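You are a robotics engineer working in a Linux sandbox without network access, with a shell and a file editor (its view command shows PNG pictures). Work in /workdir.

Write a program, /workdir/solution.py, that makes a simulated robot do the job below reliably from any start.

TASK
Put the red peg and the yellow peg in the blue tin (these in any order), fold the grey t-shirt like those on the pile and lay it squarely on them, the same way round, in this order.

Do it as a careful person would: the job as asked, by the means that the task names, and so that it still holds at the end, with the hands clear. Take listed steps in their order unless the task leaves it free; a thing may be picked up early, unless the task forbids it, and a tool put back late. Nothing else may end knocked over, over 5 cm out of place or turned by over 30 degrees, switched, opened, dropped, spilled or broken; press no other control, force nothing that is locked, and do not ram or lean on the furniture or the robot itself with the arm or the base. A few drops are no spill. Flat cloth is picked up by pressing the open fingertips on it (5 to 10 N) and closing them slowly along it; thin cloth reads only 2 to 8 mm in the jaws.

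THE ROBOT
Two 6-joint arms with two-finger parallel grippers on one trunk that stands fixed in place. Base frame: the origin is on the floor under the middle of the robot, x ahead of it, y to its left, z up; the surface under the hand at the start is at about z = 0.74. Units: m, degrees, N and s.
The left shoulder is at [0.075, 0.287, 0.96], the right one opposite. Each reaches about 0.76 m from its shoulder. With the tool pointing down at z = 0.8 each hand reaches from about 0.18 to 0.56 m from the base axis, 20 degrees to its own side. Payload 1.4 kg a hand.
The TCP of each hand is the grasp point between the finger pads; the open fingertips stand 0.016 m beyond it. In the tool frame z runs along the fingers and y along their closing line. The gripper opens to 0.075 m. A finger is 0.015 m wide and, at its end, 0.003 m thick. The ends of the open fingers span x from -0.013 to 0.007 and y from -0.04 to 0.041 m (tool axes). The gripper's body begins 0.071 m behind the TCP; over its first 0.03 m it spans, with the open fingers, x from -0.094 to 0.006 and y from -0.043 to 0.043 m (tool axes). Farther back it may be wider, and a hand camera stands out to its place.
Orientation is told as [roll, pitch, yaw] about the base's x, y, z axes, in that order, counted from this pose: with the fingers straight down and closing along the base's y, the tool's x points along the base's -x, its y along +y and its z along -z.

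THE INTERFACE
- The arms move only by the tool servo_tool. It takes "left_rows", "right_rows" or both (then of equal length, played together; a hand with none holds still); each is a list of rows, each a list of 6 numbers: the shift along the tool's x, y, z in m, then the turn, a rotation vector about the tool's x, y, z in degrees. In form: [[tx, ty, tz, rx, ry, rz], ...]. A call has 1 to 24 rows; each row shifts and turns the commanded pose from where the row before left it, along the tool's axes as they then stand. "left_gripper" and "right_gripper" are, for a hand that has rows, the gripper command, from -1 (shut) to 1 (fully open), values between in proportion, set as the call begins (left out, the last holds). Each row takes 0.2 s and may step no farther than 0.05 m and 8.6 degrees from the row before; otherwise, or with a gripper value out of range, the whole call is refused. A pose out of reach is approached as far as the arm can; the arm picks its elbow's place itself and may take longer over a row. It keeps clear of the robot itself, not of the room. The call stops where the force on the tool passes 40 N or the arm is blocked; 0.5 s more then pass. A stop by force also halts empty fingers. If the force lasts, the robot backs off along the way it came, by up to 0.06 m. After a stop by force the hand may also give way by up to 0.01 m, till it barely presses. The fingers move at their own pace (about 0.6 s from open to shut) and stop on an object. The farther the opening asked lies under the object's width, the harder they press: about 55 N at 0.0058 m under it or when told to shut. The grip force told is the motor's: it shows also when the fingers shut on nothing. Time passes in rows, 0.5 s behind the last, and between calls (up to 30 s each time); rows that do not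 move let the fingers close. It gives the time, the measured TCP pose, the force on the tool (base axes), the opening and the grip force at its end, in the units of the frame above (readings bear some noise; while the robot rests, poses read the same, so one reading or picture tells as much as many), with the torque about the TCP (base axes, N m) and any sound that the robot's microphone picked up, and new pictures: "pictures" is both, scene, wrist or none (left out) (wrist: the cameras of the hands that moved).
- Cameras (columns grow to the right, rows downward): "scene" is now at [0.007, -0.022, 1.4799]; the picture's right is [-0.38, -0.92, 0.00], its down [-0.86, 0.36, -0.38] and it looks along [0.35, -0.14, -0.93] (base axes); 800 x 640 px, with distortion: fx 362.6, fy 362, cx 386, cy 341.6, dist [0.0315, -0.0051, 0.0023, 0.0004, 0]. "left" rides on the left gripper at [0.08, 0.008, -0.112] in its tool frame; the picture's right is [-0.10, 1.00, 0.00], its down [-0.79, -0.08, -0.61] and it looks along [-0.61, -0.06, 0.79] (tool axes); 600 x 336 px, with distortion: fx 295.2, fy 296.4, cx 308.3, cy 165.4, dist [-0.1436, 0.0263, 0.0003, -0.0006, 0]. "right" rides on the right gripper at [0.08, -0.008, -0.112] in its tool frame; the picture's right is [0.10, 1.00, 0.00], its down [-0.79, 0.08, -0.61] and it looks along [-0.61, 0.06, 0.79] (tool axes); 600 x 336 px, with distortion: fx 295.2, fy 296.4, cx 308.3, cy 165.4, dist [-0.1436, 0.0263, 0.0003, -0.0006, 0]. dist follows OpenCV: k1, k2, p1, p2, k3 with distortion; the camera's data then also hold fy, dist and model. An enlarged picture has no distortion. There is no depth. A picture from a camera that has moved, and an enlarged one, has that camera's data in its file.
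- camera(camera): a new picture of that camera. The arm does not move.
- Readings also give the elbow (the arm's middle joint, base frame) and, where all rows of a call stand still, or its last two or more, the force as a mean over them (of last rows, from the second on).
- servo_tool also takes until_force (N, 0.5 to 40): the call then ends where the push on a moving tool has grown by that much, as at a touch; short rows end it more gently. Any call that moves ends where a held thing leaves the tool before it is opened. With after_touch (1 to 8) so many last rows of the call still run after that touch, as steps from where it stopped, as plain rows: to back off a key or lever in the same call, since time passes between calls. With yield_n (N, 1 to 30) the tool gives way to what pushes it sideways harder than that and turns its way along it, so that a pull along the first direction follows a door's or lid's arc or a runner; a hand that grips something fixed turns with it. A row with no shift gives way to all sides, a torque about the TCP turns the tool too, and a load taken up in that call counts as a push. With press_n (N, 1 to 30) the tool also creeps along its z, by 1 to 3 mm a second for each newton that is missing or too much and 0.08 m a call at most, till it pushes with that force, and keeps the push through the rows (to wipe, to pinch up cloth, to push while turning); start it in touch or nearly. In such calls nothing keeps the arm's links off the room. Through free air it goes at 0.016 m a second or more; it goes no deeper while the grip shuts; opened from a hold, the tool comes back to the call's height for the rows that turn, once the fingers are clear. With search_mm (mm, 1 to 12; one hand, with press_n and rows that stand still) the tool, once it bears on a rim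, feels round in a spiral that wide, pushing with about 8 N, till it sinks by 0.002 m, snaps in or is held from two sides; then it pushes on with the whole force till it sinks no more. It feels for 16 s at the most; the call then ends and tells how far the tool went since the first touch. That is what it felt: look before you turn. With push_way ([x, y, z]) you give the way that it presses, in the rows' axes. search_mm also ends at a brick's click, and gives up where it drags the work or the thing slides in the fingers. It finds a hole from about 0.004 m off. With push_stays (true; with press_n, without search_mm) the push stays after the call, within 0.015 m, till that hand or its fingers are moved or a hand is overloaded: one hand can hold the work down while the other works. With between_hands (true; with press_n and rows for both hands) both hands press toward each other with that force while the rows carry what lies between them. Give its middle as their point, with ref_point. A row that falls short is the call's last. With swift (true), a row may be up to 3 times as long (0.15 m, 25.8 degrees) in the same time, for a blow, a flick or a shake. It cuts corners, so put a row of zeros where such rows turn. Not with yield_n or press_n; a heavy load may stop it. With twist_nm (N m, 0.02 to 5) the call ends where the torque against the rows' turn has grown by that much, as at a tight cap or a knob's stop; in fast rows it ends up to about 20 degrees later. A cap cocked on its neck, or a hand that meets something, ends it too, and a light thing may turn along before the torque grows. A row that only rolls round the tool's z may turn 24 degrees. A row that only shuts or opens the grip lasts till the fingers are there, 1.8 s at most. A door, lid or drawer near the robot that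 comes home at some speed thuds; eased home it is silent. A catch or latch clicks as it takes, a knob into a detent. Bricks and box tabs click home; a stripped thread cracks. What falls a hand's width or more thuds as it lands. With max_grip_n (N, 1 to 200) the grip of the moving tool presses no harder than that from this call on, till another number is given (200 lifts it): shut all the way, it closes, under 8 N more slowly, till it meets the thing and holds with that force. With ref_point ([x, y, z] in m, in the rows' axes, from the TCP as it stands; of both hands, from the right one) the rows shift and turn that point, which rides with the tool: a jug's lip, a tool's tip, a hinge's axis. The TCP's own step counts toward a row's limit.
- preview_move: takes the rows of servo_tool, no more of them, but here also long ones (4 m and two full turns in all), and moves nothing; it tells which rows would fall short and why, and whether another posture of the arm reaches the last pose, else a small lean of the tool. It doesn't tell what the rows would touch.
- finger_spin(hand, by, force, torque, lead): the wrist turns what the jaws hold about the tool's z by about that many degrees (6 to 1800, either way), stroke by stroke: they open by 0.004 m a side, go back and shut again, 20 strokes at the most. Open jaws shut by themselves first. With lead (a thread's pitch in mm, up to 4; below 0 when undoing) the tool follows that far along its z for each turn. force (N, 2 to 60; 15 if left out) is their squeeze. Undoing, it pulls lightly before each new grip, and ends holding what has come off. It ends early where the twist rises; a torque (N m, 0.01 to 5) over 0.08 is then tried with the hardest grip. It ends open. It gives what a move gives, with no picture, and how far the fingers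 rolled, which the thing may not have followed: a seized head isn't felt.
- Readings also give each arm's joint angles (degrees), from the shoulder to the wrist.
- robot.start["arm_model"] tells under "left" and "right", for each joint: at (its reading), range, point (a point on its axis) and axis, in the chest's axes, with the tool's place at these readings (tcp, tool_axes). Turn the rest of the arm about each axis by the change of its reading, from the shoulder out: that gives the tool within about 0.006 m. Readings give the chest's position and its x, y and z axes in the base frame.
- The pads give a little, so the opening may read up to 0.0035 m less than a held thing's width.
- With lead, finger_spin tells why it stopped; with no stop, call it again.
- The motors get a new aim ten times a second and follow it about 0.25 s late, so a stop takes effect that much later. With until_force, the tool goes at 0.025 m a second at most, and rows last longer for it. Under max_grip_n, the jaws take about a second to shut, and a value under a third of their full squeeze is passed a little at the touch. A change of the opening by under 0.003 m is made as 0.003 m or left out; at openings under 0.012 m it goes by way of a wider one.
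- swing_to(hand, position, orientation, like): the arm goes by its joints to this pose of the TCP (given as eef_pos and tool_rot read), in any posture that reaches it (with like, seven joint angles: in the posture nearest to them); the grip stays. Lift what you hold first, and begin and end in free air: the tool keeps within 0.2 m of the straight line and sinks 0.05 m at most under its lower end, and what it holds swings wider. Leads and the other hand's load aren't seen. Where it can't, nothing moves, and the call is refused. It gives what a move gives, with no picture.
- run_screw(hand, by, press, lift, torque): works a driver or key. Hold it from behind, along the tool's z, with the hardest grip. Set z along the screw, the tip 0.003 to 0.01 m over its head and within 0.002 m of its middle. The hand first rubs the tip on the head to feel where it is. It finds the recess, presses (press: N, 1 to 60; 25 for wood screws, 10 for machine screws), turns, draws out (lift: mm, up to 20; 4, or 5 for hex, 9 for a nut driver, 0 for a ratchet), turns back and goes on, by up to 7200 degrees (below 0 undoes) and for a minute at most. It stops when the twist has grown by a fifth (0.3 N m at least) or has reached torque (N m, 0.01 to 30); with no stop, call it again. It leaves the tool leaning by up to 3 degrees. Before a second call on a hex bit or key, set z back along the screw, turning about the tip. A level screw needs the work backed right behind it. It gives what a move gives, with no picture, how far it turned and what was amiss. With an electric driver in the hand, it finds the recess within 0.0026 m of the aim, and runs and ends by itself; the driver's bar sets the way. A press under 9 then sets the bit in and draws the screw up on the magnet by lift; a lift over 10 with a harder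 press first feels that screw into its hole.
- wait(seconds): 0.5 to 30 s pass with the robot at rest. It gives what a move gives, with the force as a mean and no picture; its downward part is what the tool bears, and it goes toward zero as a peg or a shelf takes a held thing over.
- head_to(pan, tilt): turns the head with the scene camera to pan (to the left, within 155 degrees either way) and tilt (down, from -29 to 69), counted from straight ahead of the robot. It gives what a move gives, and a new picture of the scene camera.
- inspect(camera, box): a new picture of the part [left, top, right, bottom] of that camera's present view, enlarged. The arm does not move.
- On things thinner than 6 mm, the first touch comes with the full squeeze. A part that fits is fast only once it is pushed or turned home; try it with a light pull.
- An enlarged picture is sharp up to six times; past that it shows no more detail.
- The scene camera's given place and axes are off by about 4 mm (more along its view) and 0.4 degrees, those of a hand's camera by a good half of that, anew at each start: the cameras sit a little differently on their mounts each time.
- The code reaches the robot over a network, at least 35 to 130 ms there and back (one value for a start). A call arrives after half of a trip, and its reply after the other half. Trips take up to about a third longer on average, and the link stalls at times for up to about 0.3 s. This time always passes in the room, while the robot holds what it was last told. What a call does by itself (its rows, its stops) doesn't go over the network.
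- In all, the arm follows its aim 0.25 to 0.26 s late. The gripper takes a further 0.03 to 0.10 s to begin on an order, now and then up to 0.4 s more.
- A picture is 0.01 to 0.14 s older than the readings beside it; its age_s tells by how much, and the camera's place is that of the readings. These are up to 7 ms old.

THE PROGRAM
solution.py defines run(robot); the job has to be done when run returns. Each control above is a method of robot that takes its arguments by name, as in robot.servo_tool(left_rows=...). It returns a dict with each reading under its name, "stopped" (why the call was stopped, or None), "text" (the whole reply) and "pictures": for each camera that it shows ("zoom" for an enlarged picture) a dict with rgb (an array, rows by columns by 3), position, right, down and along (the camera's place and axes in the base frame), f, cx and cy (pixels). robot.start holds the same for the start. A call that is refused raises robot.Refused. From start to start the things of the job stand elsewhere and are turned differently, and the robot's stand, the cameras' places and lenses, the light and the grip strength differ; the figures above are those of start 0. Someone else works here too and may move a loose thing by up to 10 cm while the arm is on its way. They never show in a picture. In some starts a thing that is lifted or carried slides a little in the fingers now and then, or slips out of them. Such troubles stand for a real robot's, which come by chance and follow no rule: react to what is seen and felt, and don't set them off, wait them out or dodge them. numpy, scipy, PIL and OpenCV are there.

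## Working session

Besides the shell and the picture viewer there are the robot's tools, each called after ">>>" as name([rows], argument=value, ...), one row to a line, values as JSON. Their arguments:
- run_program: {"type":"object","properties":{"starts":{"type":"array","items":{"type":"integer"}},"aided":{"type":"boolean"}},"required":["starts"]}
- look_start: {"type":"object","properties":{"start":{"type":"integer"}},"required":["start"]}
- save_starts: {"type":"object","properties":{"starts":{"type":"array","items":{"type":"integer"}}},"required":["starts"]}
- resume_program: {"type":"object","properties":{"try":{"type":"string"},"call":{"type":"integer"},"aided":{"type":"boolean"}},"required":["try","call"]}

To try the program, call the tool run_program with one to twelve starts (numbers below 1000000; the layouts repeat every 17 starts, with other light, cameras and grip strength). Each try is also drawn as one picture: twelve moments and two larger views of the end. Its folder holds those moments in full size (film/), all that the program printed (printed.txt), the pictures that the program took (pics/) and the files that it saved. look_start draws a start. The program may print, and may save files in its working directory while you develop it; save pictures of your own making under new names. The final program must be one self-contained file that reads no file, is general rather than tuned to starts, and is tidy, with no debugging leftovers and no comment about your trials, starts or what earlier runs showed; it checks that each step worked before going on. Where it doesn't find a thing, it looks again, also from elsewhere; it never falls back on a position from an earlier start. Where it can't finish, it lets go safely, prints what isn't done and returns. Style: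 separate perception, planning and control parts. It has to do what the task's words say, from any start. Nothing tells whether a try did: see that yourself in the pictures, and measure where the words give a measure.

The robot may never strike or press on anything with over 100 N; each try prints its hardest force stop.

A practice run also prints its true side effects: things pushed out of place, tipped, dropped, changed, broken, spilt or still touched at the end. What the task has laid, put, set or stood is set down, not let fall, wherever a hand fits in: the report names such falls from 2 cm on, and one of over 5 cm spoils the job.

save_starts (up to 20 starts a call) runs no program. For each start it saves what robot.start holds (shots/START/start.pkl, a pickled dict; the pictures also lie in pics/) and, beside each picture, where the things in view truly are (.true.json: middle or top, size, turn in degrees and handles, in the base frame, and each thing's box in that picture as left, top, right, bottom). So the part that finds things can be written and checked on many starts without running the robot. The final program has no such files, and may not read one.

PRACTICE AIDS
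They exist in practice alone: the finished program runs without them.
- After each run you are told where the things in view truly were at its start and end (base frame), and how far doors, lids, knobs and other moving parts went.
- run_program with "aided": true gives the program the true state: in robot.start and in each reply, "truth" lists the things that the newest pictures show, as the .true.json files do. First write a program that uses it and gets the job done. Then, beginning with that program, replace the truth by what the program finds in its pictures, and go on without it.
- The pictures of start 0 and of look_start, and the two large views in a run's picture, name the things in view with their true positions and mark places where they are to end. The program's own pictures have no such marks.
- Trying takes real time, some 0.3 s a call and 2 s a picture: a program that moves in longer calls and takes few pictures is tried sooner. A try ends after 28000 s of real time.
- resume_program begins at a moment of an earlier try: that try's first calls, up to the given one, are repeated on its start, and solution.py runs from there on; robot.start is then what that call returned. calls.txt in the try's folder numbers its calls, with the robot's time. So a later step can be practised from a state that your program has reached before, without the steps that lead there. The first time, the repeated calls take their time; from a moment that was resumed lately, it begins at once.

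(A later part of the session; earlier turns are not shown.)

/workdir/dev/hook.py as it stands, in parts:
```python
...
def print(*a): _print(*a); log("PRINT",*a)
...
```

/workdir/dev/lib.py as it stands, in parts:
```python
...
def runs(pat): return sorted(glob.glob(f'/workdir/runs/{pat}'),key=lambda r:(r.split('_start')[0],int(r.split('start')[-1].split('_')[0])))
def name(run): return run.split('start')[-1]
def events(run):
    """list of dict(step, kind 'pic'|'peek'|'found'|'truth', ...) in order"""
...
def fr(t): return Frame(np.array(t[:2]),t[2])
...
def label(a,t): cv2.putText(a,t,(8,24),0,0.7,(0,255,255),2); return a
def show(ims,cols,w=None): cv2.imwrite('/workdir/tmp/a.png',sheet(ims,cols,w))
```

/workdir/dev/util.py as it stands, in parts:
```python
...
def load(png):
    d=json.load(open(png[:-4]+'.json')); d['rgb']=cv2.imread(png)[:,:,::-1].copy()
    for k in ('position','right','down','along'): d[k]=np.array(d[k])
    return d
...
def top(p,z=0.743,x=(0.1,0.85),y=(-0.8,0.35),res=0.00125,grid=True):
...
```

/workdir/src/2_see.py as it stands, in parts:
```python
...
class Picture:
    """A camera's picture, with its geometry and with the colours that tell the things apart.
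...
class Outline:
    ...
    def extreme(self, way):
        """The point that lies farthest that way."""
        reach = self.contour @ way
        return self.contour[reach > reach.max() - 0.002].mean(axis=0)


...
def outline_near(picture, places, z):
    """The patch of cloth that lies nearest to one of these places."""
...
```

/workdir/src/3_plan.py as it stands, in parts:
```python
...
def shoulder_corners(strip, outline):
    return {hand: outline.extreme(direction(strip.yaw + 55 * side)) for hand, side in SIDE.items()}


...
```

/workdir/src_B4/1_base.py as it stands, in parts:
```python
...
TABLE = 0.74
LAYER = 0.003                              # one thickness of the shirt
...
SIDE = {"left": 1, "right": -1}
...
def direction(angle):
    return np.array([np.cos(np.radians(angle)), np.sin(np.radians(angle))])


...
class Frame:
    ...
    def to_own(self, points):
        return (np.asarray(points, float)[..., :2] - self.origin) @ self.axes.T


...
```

View /workdir/tmp/a.png

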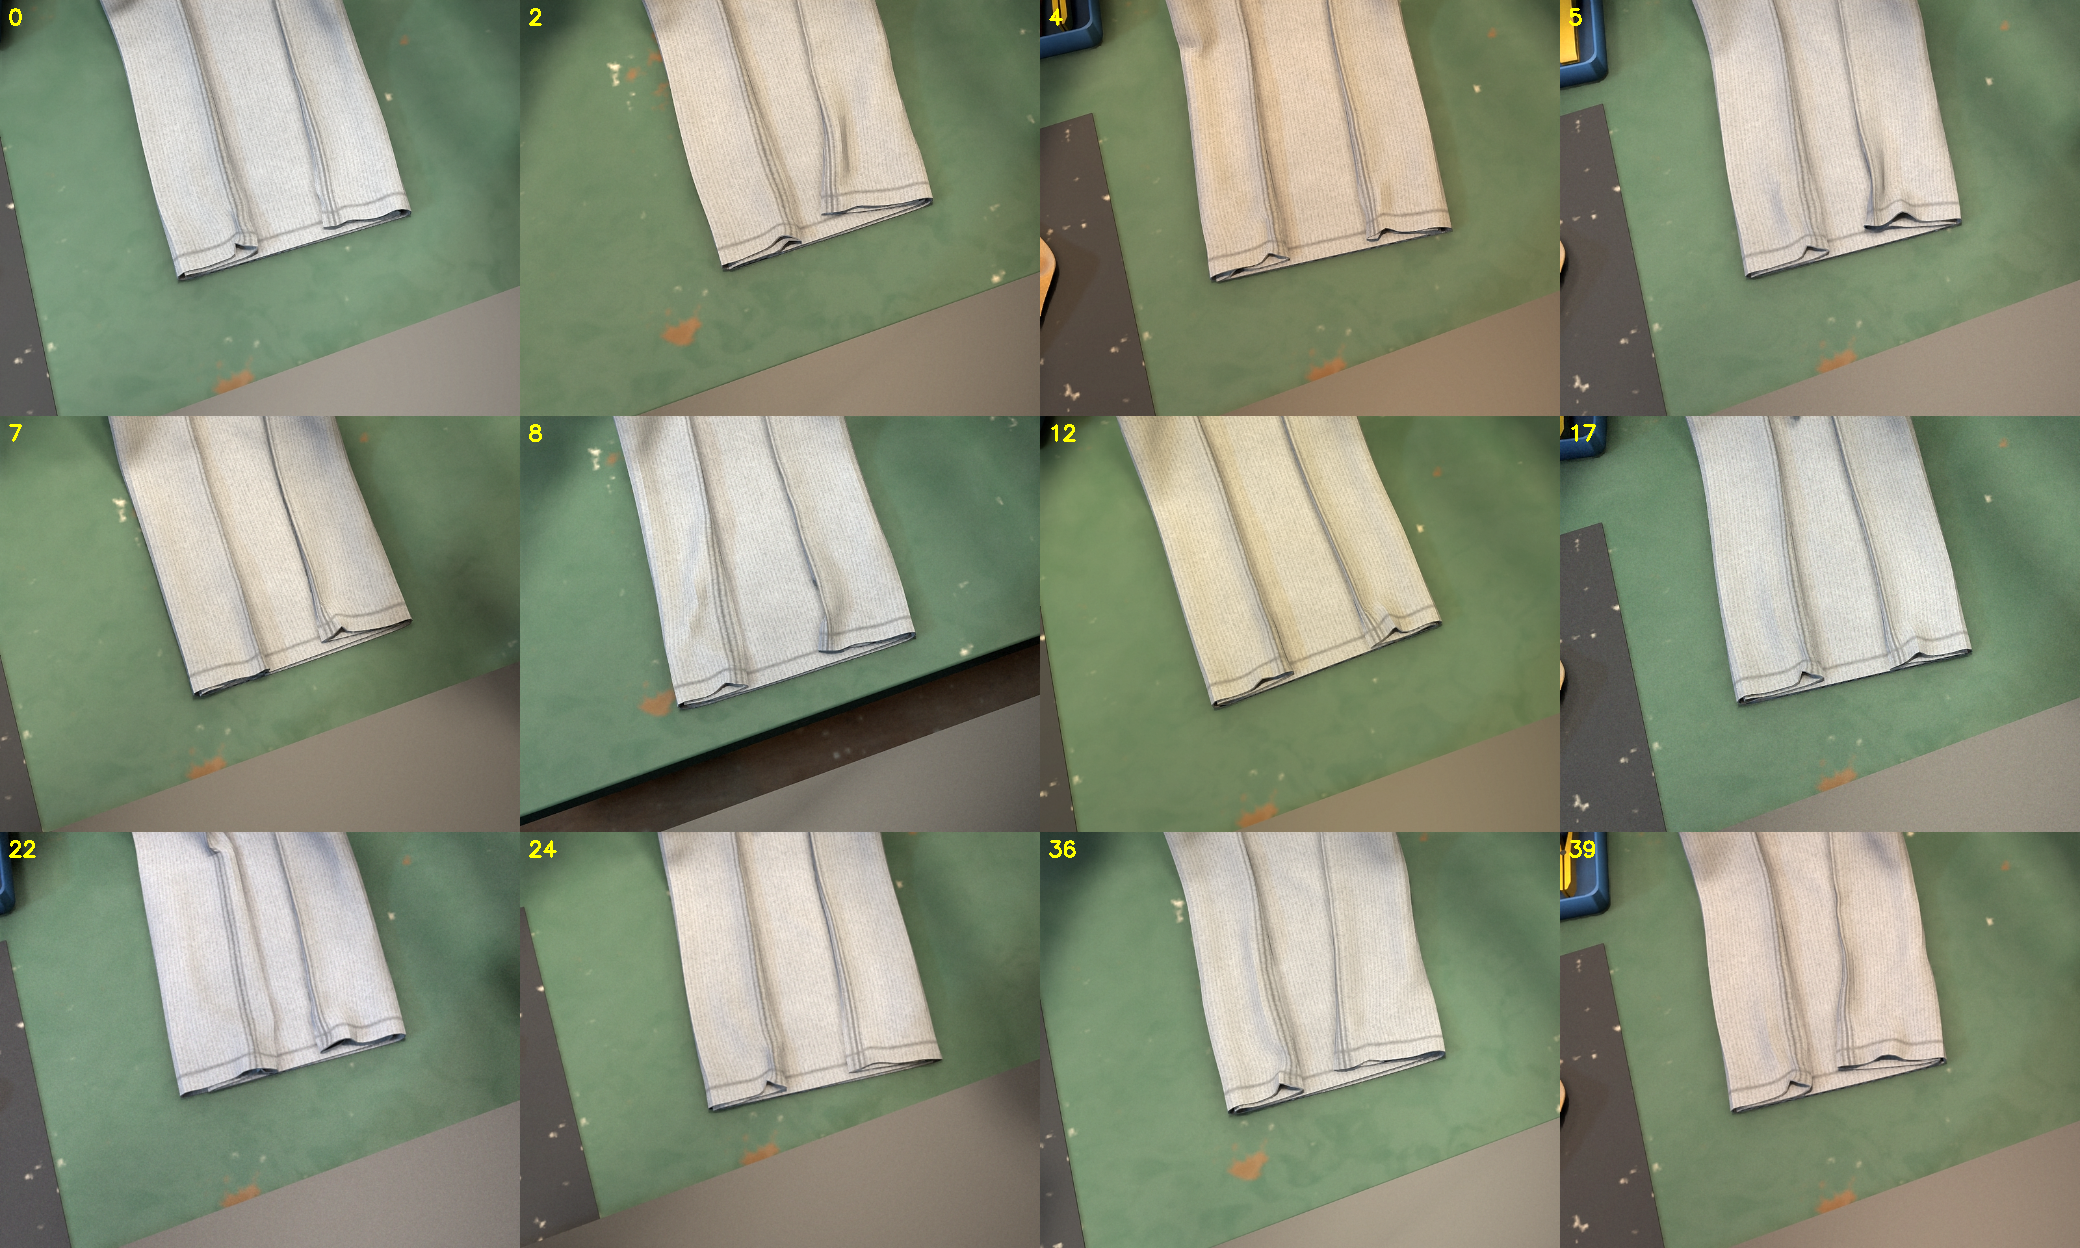

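```bash
cd /workdir && cat > dev/aside.py <<'EOF'
exec(open('/workdir/dev/lib.py').read())
R=[]
for pat in sys.argv[1:]:
  for r in runs(pat):
    E=events(r)
    pk=[e for e in E if e['peek'] and e['peek']['name']=='laid']
    if not pk: continue
    p=pk[-1]['peek']; hem=fr(p['hem']); 
    # scene camera offset from truth: neck in strip picture
    e4=[e for e in E if e['step']=='4' and e['cam']=='zoom' and any('find_bundle' in f for f in e['found'])][-1]
    t4=[t for t in e4['truth'] if t[0]=='grey t-shirt'][0]
    e5=[e for e in E if e['step']=='5' and e['cam']=='zoom' and any('find_bundle' in f for f in e['found'])][0]
    t5=[t for t in e5['truth'] if t[0]=='grey t-shirt'][0]
    pic=Picture(load(e4['file'])); strip=fr(p['strip']); o=outline_near(pic,strip.origin,TABLE+2*LAYER)
    horns=np.mean([o.extreme(direction(strip.yaw+12*s)) for s in (1,-1)],axis=0)
    off=strip.to_own(horns)[1]-strip.to_own(np.array(t4[2]))[1]
    neck=hem.to_own(np.array(t5[2]))[1]+off
    hands=np.array([hem.to_own(np.array(p['pose'][h][:2])) for h in SIDE])
    cs={h:strip.to_own(c)-strip.to_own(horns) for h,c in shoulder_corners(strip,o).items()}
    R.append([p['collar'][1],hands[:,1].mean(),neck,hands[0,0],hands[1,0],hands[0,1]-hands[1,1],cs['left'][1],cs['right'][1]])
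    print(r[-12:],np.round(1000*np.array(R[-1])),round(hem.yaw-strip.yaw,1),round(strip.yaw,1))
R=1000*np.array(R); print('collar_v hands_v neck_v uL uR span cornerL cornerR'); print(R.mean(0),R.std(0))
A=np.c_[R[:,0],R[:,1],np.ones(len(R))]; c=np.linalg.lstsq(A,R[:,2],rcond=None)[0]; print(c,(A@c-R[:,2]).std())
print('neck-hands-collar',(R[:,2]-R[:,1]-R[:,0]).round())
EOF
python dev/aside.py '044_start*'
```

```text
s/044_start0 [   9.  -20.  -18.   13.   49.  172.   97. -112.] -0.1 -3.1
s/044_start2 [   7.  -18.   -4.   13.   29.  161.   99. -108.] 4.0 -5.5
s/044_start4 [   2.   -8.   -7.   27.   21.  164.  102. -102.] 3.2 -10.4
s/044_start5 [   5.  -14.   -0.   21.   47.  156.   97. -103.] 2.7 -8.4
s/044_start7 [  11.  -26.   -4.   35.   47.  151.   86. -105.] 3.5 -5.1
s/044_start8 [  1.  -8. -21.  24.  16. 151.  97. -96.] 0.5 -3.0
/044_start12 [ -0.  -4.   8.  44.  29. 160. 101. -99.] 1.4 0.5
/044_start17 [ -2.  -2. -10.  10.  48. 147.  97. -91.] 0.9 -7.0
/044_start22 [  17.  -26.   -5.    5.   41.  127.   70. -100.] -1.6 -3.5
/044_start24 [  10.  -25.  -14.   37.   24.  156.   91. -108.] 5.2 -13.0
/044_start36 [   5.  -16.  -18.   18.   43.  174.  104. -110.] 4.2 -8.7
/044_start39 [   5.  -15.  -17.   24.   49.  171.  103. -109.] 2.4 -8.9
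collar_v hands_v neck_v uL uR span cornerL cornerR
[   5.8    -15.061   -9.173   22.441   36.871  157.492   95.309 -103.457] [ 5.025  7.935  8.208 11.202 11.739 12.448  8.948  6.02 ]
[ 1.088  0.745 -4.262] 7.977355720294506
neck-hands-collar [ -7.   7.  -2.   9.  12. -14.  12.  -6.   4.   1.  -7.  -7.]
```

```bash
cd /workdir && cat > dev/cuffs.py <<'EOF'
exec(open('/workdir/dev/lib.py').read())
ims=[]
for r in runs(sys.argv[1]):
    E=events(r)
    for step,key in (('3','find_half'),('4','find_bundle')):
        e=[e for e in E if e['step']==step and e['cam']=='zoom' and any(key in f for f in e['found'])]
        if not e: continue
        e=e[0]; t=[t for t in e['truth'] if t[0]=='grey t-shirt'][0]; c=np.array(t[2][:2])-[0.09,0]
        a=top(load(e['file']),0.748,(c[0]-0.125,c[0]+0.125),(c[1]-0.125,c[1]+0.125),res=0.0008)
        a=np.uint8(np.clip(a*(235./np.percentile(a,99.3)),0,255)); ims.append(label(a,name(r)))
show(ims,6)
EOF
python dev/cuffs.py '044_start*'
```

```text
(no output)
```

View /workdir/tmp/a.png

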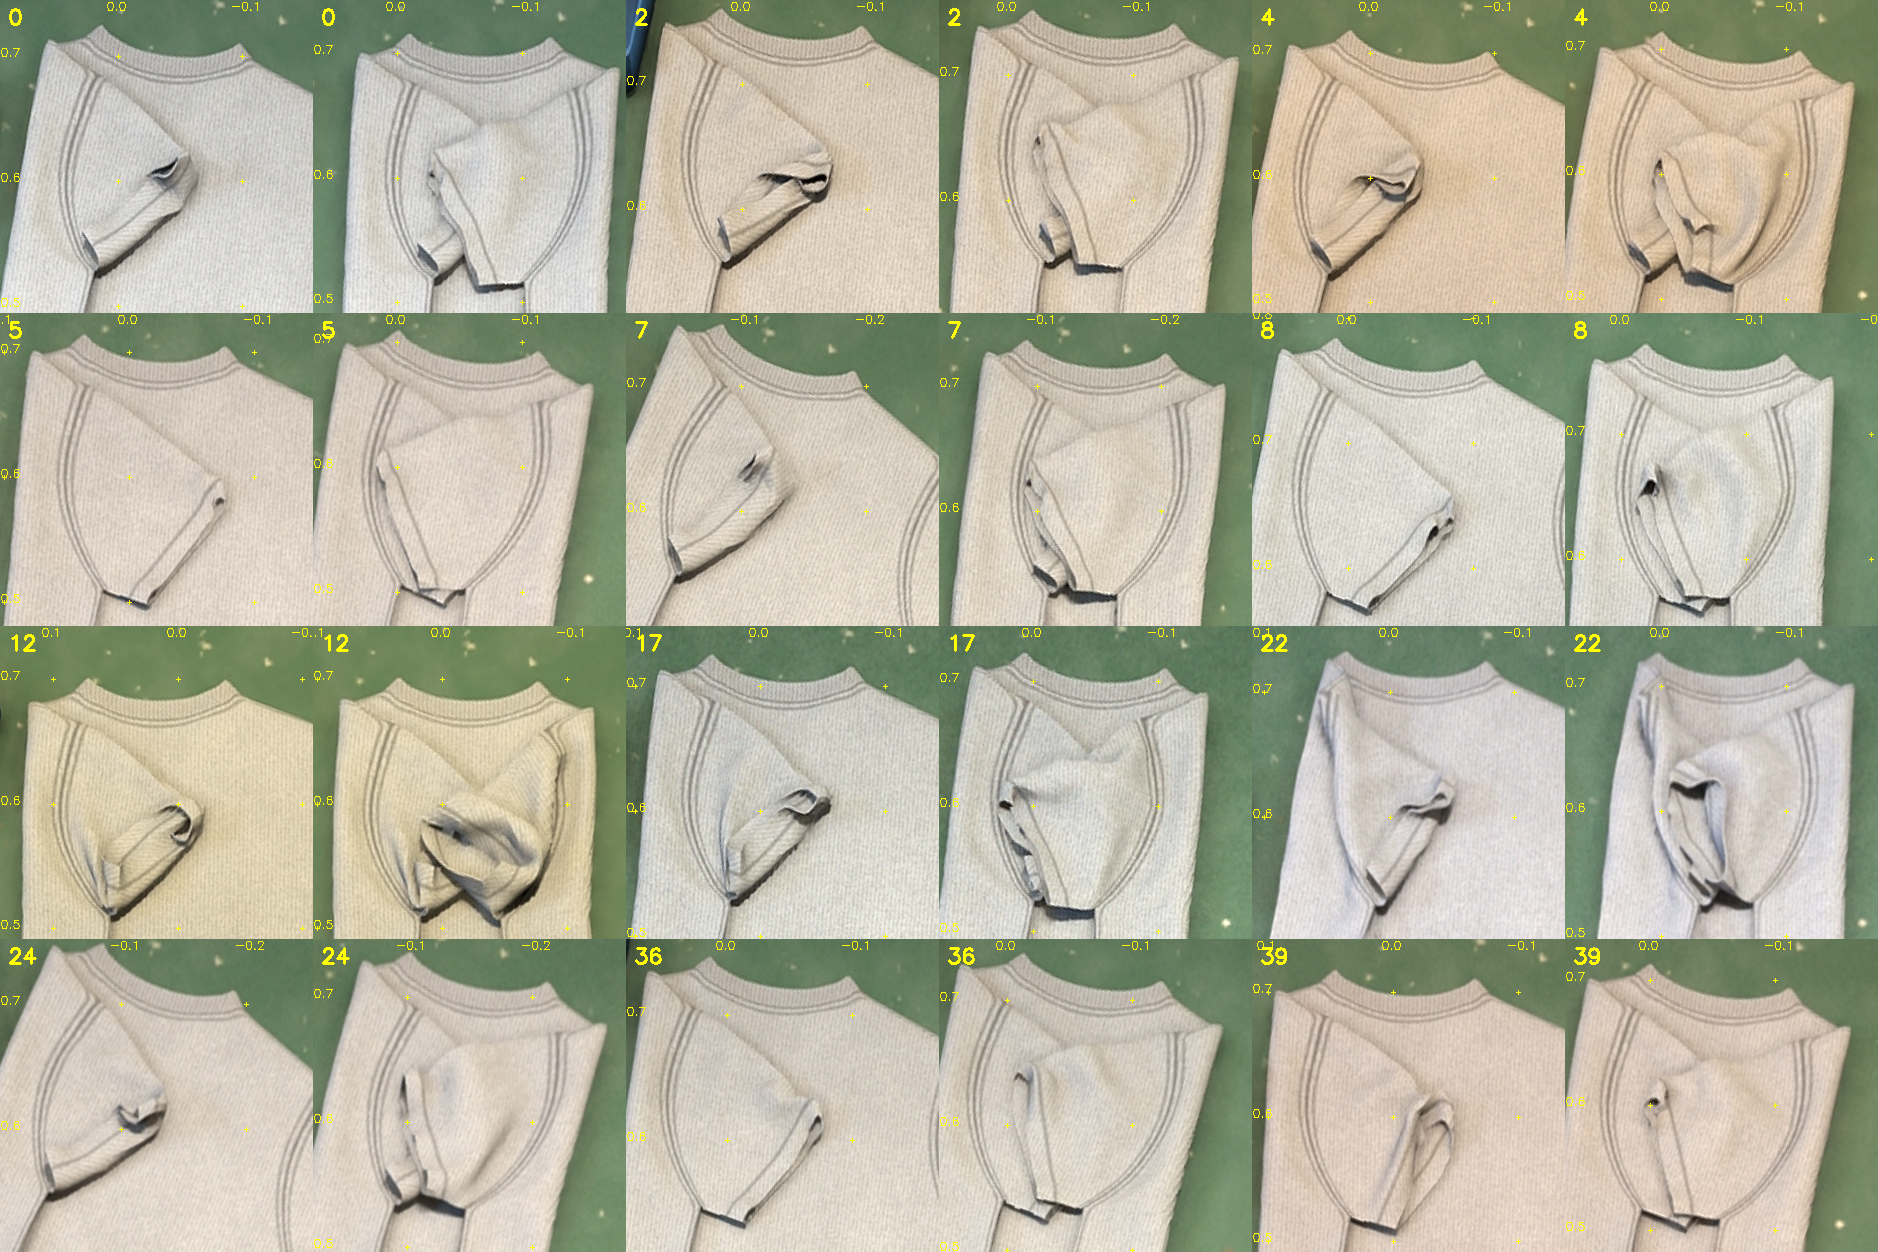

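```bash
cd /workdir && for s in 0 17 8 4 12 39 5 36 2 7 22 24; do echo "--- $s"; sed -n '/^== 5/,$p' runs/044_start$s/log.txt | grep -E "^==|find_bundle|find_pile" | sed 's/^== \([0-9e]\).*/== \1/; s/, Outline.*//; s/   > find_//' | tr '\n' ' ' | sed 's/(Box(//g; s/,\[0\.[0-9]* *0\.[0-9]* *\])//g'; echo; done; sed -n '/^== 6/,/^== 7/p' runs/044_start0/log.txt | grep -v "      T" | cut -c1-150
```

```text
--- 0
== 5 pile: [ 0.3133 -0.5482],-2.5 pile: [ 0.3135 -0.5482],-2.5 bundle: [ 0.3895 -0.0911],172.4 bundle: [ 0.448  -0.0701],90.6 bundle: [ 0.4513 -0.0755],1.2 == 6 pile: [ 0.3134 -0.5482],-2.3 bundle: [ 0.4513 -0.0757],1.2 bundle: [ 0.566  -0.3324],25.1 bundle: [ 0.5711 -0.3338],27.2 == 7 bundle: [ 0.5716 -0.3339],27.3 == e 
--- 17
== 5 pile: [ 0.3157 -0.5407],-2.0 pile: [ 0.316  -0.5409],-1.8 bundle: [ 0.3622 -0.0468],167.6 bundle: [ 0.444  -0.0631],89.1 bundle: [ 0.443  -0.0602],4.6 == 6 pile: [ 0.3169 -0.541 ],-1.9 bundle: [ 0.443  -0.0602],4.6 bundle: [ 0.5752 -0.3248],21.6 bundle: [ 0.5755 -0.3247],21.8 == 7 bundle: [ 0.5755 -0.3247],21.8 == e 
--- 8
== 5 pile: [ 0.4153 -0.4761],-7.3 pile: [ 0.4097 -0.4758],-7.3 bundle: [ 0.3824 -0.0657],176.8 bundle: [ 0.4501 -0.0595],254.7 bundle: [ 0.4484 -0.0562],339.3 == 6 pile: [ 0.4101 -0.4758],-7.4 bundle: [ 0.4484 -0.0563],339.4 bundle: [ 0.685  -0.2706],-21.4 bundle: [ 0.6959 -0.2819],-24.7 == 7 bundle: [ 0.7    -0.2874],-23.5 == e 
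--- 4
== 5 pile: [ 0.3879 -0.5793],-0.2 pile: [ 0.3856 -0.5792],-0.0 bundle: [ 0.3812 -0.0413],172.4 bundle: [ 0.45   -0.0656],91.9 bundle: [ 0.4416 -0.0689],2.5 == 6 pile: [ 0.3858 -0.5791],-0.0 bundle: [ 0.4416 -0.0691],2.5 bundle: [ 0.6357 -0.3591],26.7 bundle: [ 0.6549 -0.3496],9.7 == 7 bundle: [ 0.6547 -0.3495],9.5 == e 
--- 12
== 5 pile: [ 0.314  -0.5092],8.9 pile: [ 0.3324 -0.5069],9.1 bundle: [ 0.3933 -0.0234],180.7 bundle: [ 0.4357 -0.0703],95.4 bundle: [ 0.4332 -0.0763],9.3 == 6 pile: [ 0.3322 -0.5079],9.0 bundle: [ 0.4332 -0.0762],9.3 bundle: [ 0.5605 -0.2442],11.4 == 7 bundle: [ 0.5605 -0.2441],11.4 == e 
--- 39
== 5 pile: [ 0.3885 -0.5745],-1.3 pile: [ 0.3877 -0.5745],-0.9 bundle: [ 0.3937 -0.0261],177.7 bundle: [ 0.4378 -0.0555],99.9 bundle: [ 0.4296 -0.0573],11.4 == 6 pile: [ 0.3879 -0.5746],-1.0 bundle: [ 0.4297 -0.0573],11.5 bundle: [ 0.6488 -0.3259],0.9 == 7 bundle: [ 0.6487 -0.3258],0.9 == e 
--- 5
== 5 pile: [ 0.3942 -0.5777],-1.0 pile: [ 0.3942 -0.5778],-0.9 bundle: [ 0.3891 -0.0421],176.3 bundle: [ 0.4415 -0.0564],101.2 bundle: [ 0.4339 -0.0525],10.7 == 6 pile: [ 0.3937 -0.5776],-0.9 bundle: [ 0.4338 -0.0524],10.7 bundle: [ 0.6701 -0.3348],0.4 == 7 bundle: [ 0.67   -0.3348],0.3 == e 
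--- 36
== 5 pile: [ 0.4177 -0.4993],-4.3 pile: [ 0.415  -0.4993],-4.3 bundle: [ 0.3948 -0.0393],182.2 bundle: [ 0.4428 -0.0604],256.5 bundle: [ 0.444  -0.0658],340.4 bundle: [ 0.4401 -0.0645],349.2 == 6 pile: [ 0.4149 -0.4991],-4.2 bundle: [ 0.4401 -0.0646],349.2 bundle: [ 0.6916 -0.2747],-9.0 == 7 bundle: [ 0.6916 -0.2747],-9.1 == e 
--- 2
== 5 pile: [ 0.4153 -0.5077],-5.0 pile: [ 0.4121 -0.5078],-5.1 bundle: [ 0.3724 -0.0852],184.7 bundle: [ 0.4429 -0.0692],258.9 bundle: [ 0.4443 -0.0754],340.8 == 6 pile: [ 0.4114 -0.5079],-5.2 bundle: [ 0.4443 -0.0754],340.8 bundle: [ 0.6578 -0.2817],-16.3 bundle: [ 0.7013 -0.3104],-8.8 == 7 bundle: [ 0.7014 -0.3104],-8.7 == e 
--- 7
== 5 pile: [ 0.3597 -0.6029],-11.1 pile: [ 0.3586 -0.6029],-10.6 bundle: [ 0.3631 -0.1511],181.4 bundle: [ 0.4458 -0.0721],258.7 bundle: [ 0.4398 -0.0647],338.2 == 6 pile: [ 0.3584 -0.6028],-10.6 bundle: [ 0.4398 -0.0647],338.2 bundle: [ 0.6589 -0.4211],-13.0 == 7 bundle: [ 0.6589 -0.4212],-13.0 == e 
--- 22
== 5 pile: [ 0.3972 -0.5858],-0.7 pile: [ 0.3951 -0.5857],-0.8 bundle: [ 0.3914 -0.0886],171.4 bundle: [ 0.4394 -0.0631],98.3 bundle: [ 0.4436 -0.0625],11.2 == 6 pile: [ 0.3958 -0.586 ],-1.2 bundle: [ 0.4436 -0.0625],11.2 bundle: [ 0.6699 -0.345 ],6.7 == 7 bundle: [ 0.6697 -0.345 ],6.7 == e 
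--- 24
== 5 pile: [ 0.364 -0.615],-10.6 pile: [ 0.3612 -0.6148],-10.4 bundle: [ 0.3406 -0.1408],174.5 bundle: [ 0.4377 -0.0764],255.2 bundle: [ 0.4377 -0.0731],339.7 == 6 pile: [ 0.3616 -0.6148],-10.4 bundle: [ 0.4376 -0.0731],339.6 bundle: [ 0.647  -0.4253],-7.8 == 7 bundle: [ 0.6471 -0.4252],-7.8 == e 
== 6 bring it beside the pile; after call 164; tin=Box([0.6251 0.1632],-12.2,[0.104 0.094]) shirt=Frame([ 0.2255 -0.0579],-0.8) bundle=Box([ 0.4513 -0
165    0.0 inspe pic:zoom 
   > find_pile: (Box([ 0.3134 -0.5482],-2.3,[0.244 0.215]), Outline(area 0.0471))
166    0.0 inspe pic:zoom 
   > find_bundle: (Box([ 0.4513 -0.0757],1.2,[0.2337 0.2175]), Outline(area 0.0513))
167  301.0 servo r24 [ 0.45  -0.072  0.859] [ 1. 12.  1.] F[-2. -1.  0.] w74.8 g0 
168  302.0 servo r2 [ 0.445 -0.074  0.791] [ 1. 11. -0.] F[0. 1. 1.] w74.8 g0 
      d r[-6.  2.  7.]
169  303.6 servo r5 [ 0.453 -0.074  0.75 ] [-0. 12.  0.] F[-2. -1.  4.] w74.8 g0 P 
      d r[  2.   1. -13.]
170  304.7 servo r2 [ 0.453 -0.074  0.75 ] [-0. 12.  0.] F[-0.  1.  7.] w74.7 g0 P 
171  310.1 servo r24 [ 0.57  -0.235  0.75 ] [-4. 13.  1.] F[-4.  1.  5.] w74.6 g0 P 
172  313.1 servo r12 [ 0.591 -0.34   0.749] [-5. 14.  1.] F[-4.  3.  8.] w74.5 g0 P 
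      d r[ 8.  4. -3.]
173  314.6 servo r4 [ 0.593 -0.341  0.808] [-5. 15.  1.] F[ 0. -0. -1.] w74.8 g0 
      d r[  2.  -1. -10.]
174  320.0 servo r24 [ 0.068 -0.574  0.973] [-88.  11.  -0.] F[ 0.  0. -1.] w74.8 g0 
      d r[-2. -4.  8.]
175    0.0 inspe pic:zoom 
   > find_bundle: (Box([ 0.566  -0.3324],25.1,[0.234  0.2238]), Outline(area 0.0522))
176  325.6 servo r24 [ 0.559 -0.332  0.79 ] [23. 11.  0.] F[-0.  0.  1.] w74.8 g0 
      d r[-7.  1.  4.]
177  327.2 servo r5 [ 0.57  -0.333  0.751] [24. 12. -0.] F[-1.  0.  4.] w74.7 g0 P 
      d r[  4.  -0. -14.]
178  328.2 servo r2 [ 0.569 -0.333  0.75 ] [24. 12. -0.] F[-0.  0.  5.] w74.7 g0 P 
179  330.0 servo r6 [ 0.594 -0.335  0.749] [-2. 13.  0.] F[-1.  1.  6.] w74.7 g0 P 
      d r[ 3.  1. -1.]
180  331.4 servo r4 [ 0.597 -0.336  0.808] [-2. 17. -0.] F[ 5. -0.  1.] w74.8 g0 
      d r[ 3. -1. -9.]
181  336.8 servo r24 [ 0.068 -0.567  0.964] [-88.   9.  -0.] F[ 0.  1. -1.] w74.8 g0 
      d r[-2.  3. -1.]
182    0.0 inspe pic:zoom 
   > find_bundle: (Box([ 0.5711 -0.3338],27.2,[0.2337 0.2236]), Outline(area 0.0520))
183  342.4 servo r24 [ 0.566 -0.337  0.792] [24. 11.  1.] F[-1. -0.  1.] w74.8 g0 
      d r[-5. -4.  6.]
184  344.0 servo r5 [ 0.575 -0.335  0.751] [26. 12. -0.] F[-2. -0.  3.] w74.8 g0 P 
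      d r[  4.  -1. -14.]
185  345.0 servo r2 [ 0.575 -0.335  0.749] [26. 12. -0.] F[-2. -1.  7.] w74.7 g0 P 
186  347.1 servo r6 [ 0.595 -0.337  0.748] [-2. 13. -1.] F[ 2. -0. 10.] w74.8 g0 P 
      d r[ 3. -2. -2.]
187  348.6 servo r4 [ 0.595 -0.336  0.808] [-3. 17. -0.] F[ 6. -0. -1.] w74.8 g0 
      d r[ 0.  1. -8.]
== 7 lay it on the pile; after call 187; tin=Box([0.6251 0.1632],-12.2,[0.104 0.094]) shirt=Frame([ 0.2255 -0.0579],-0.8) bundle=Box([ 0.5763 -0.3337]
```

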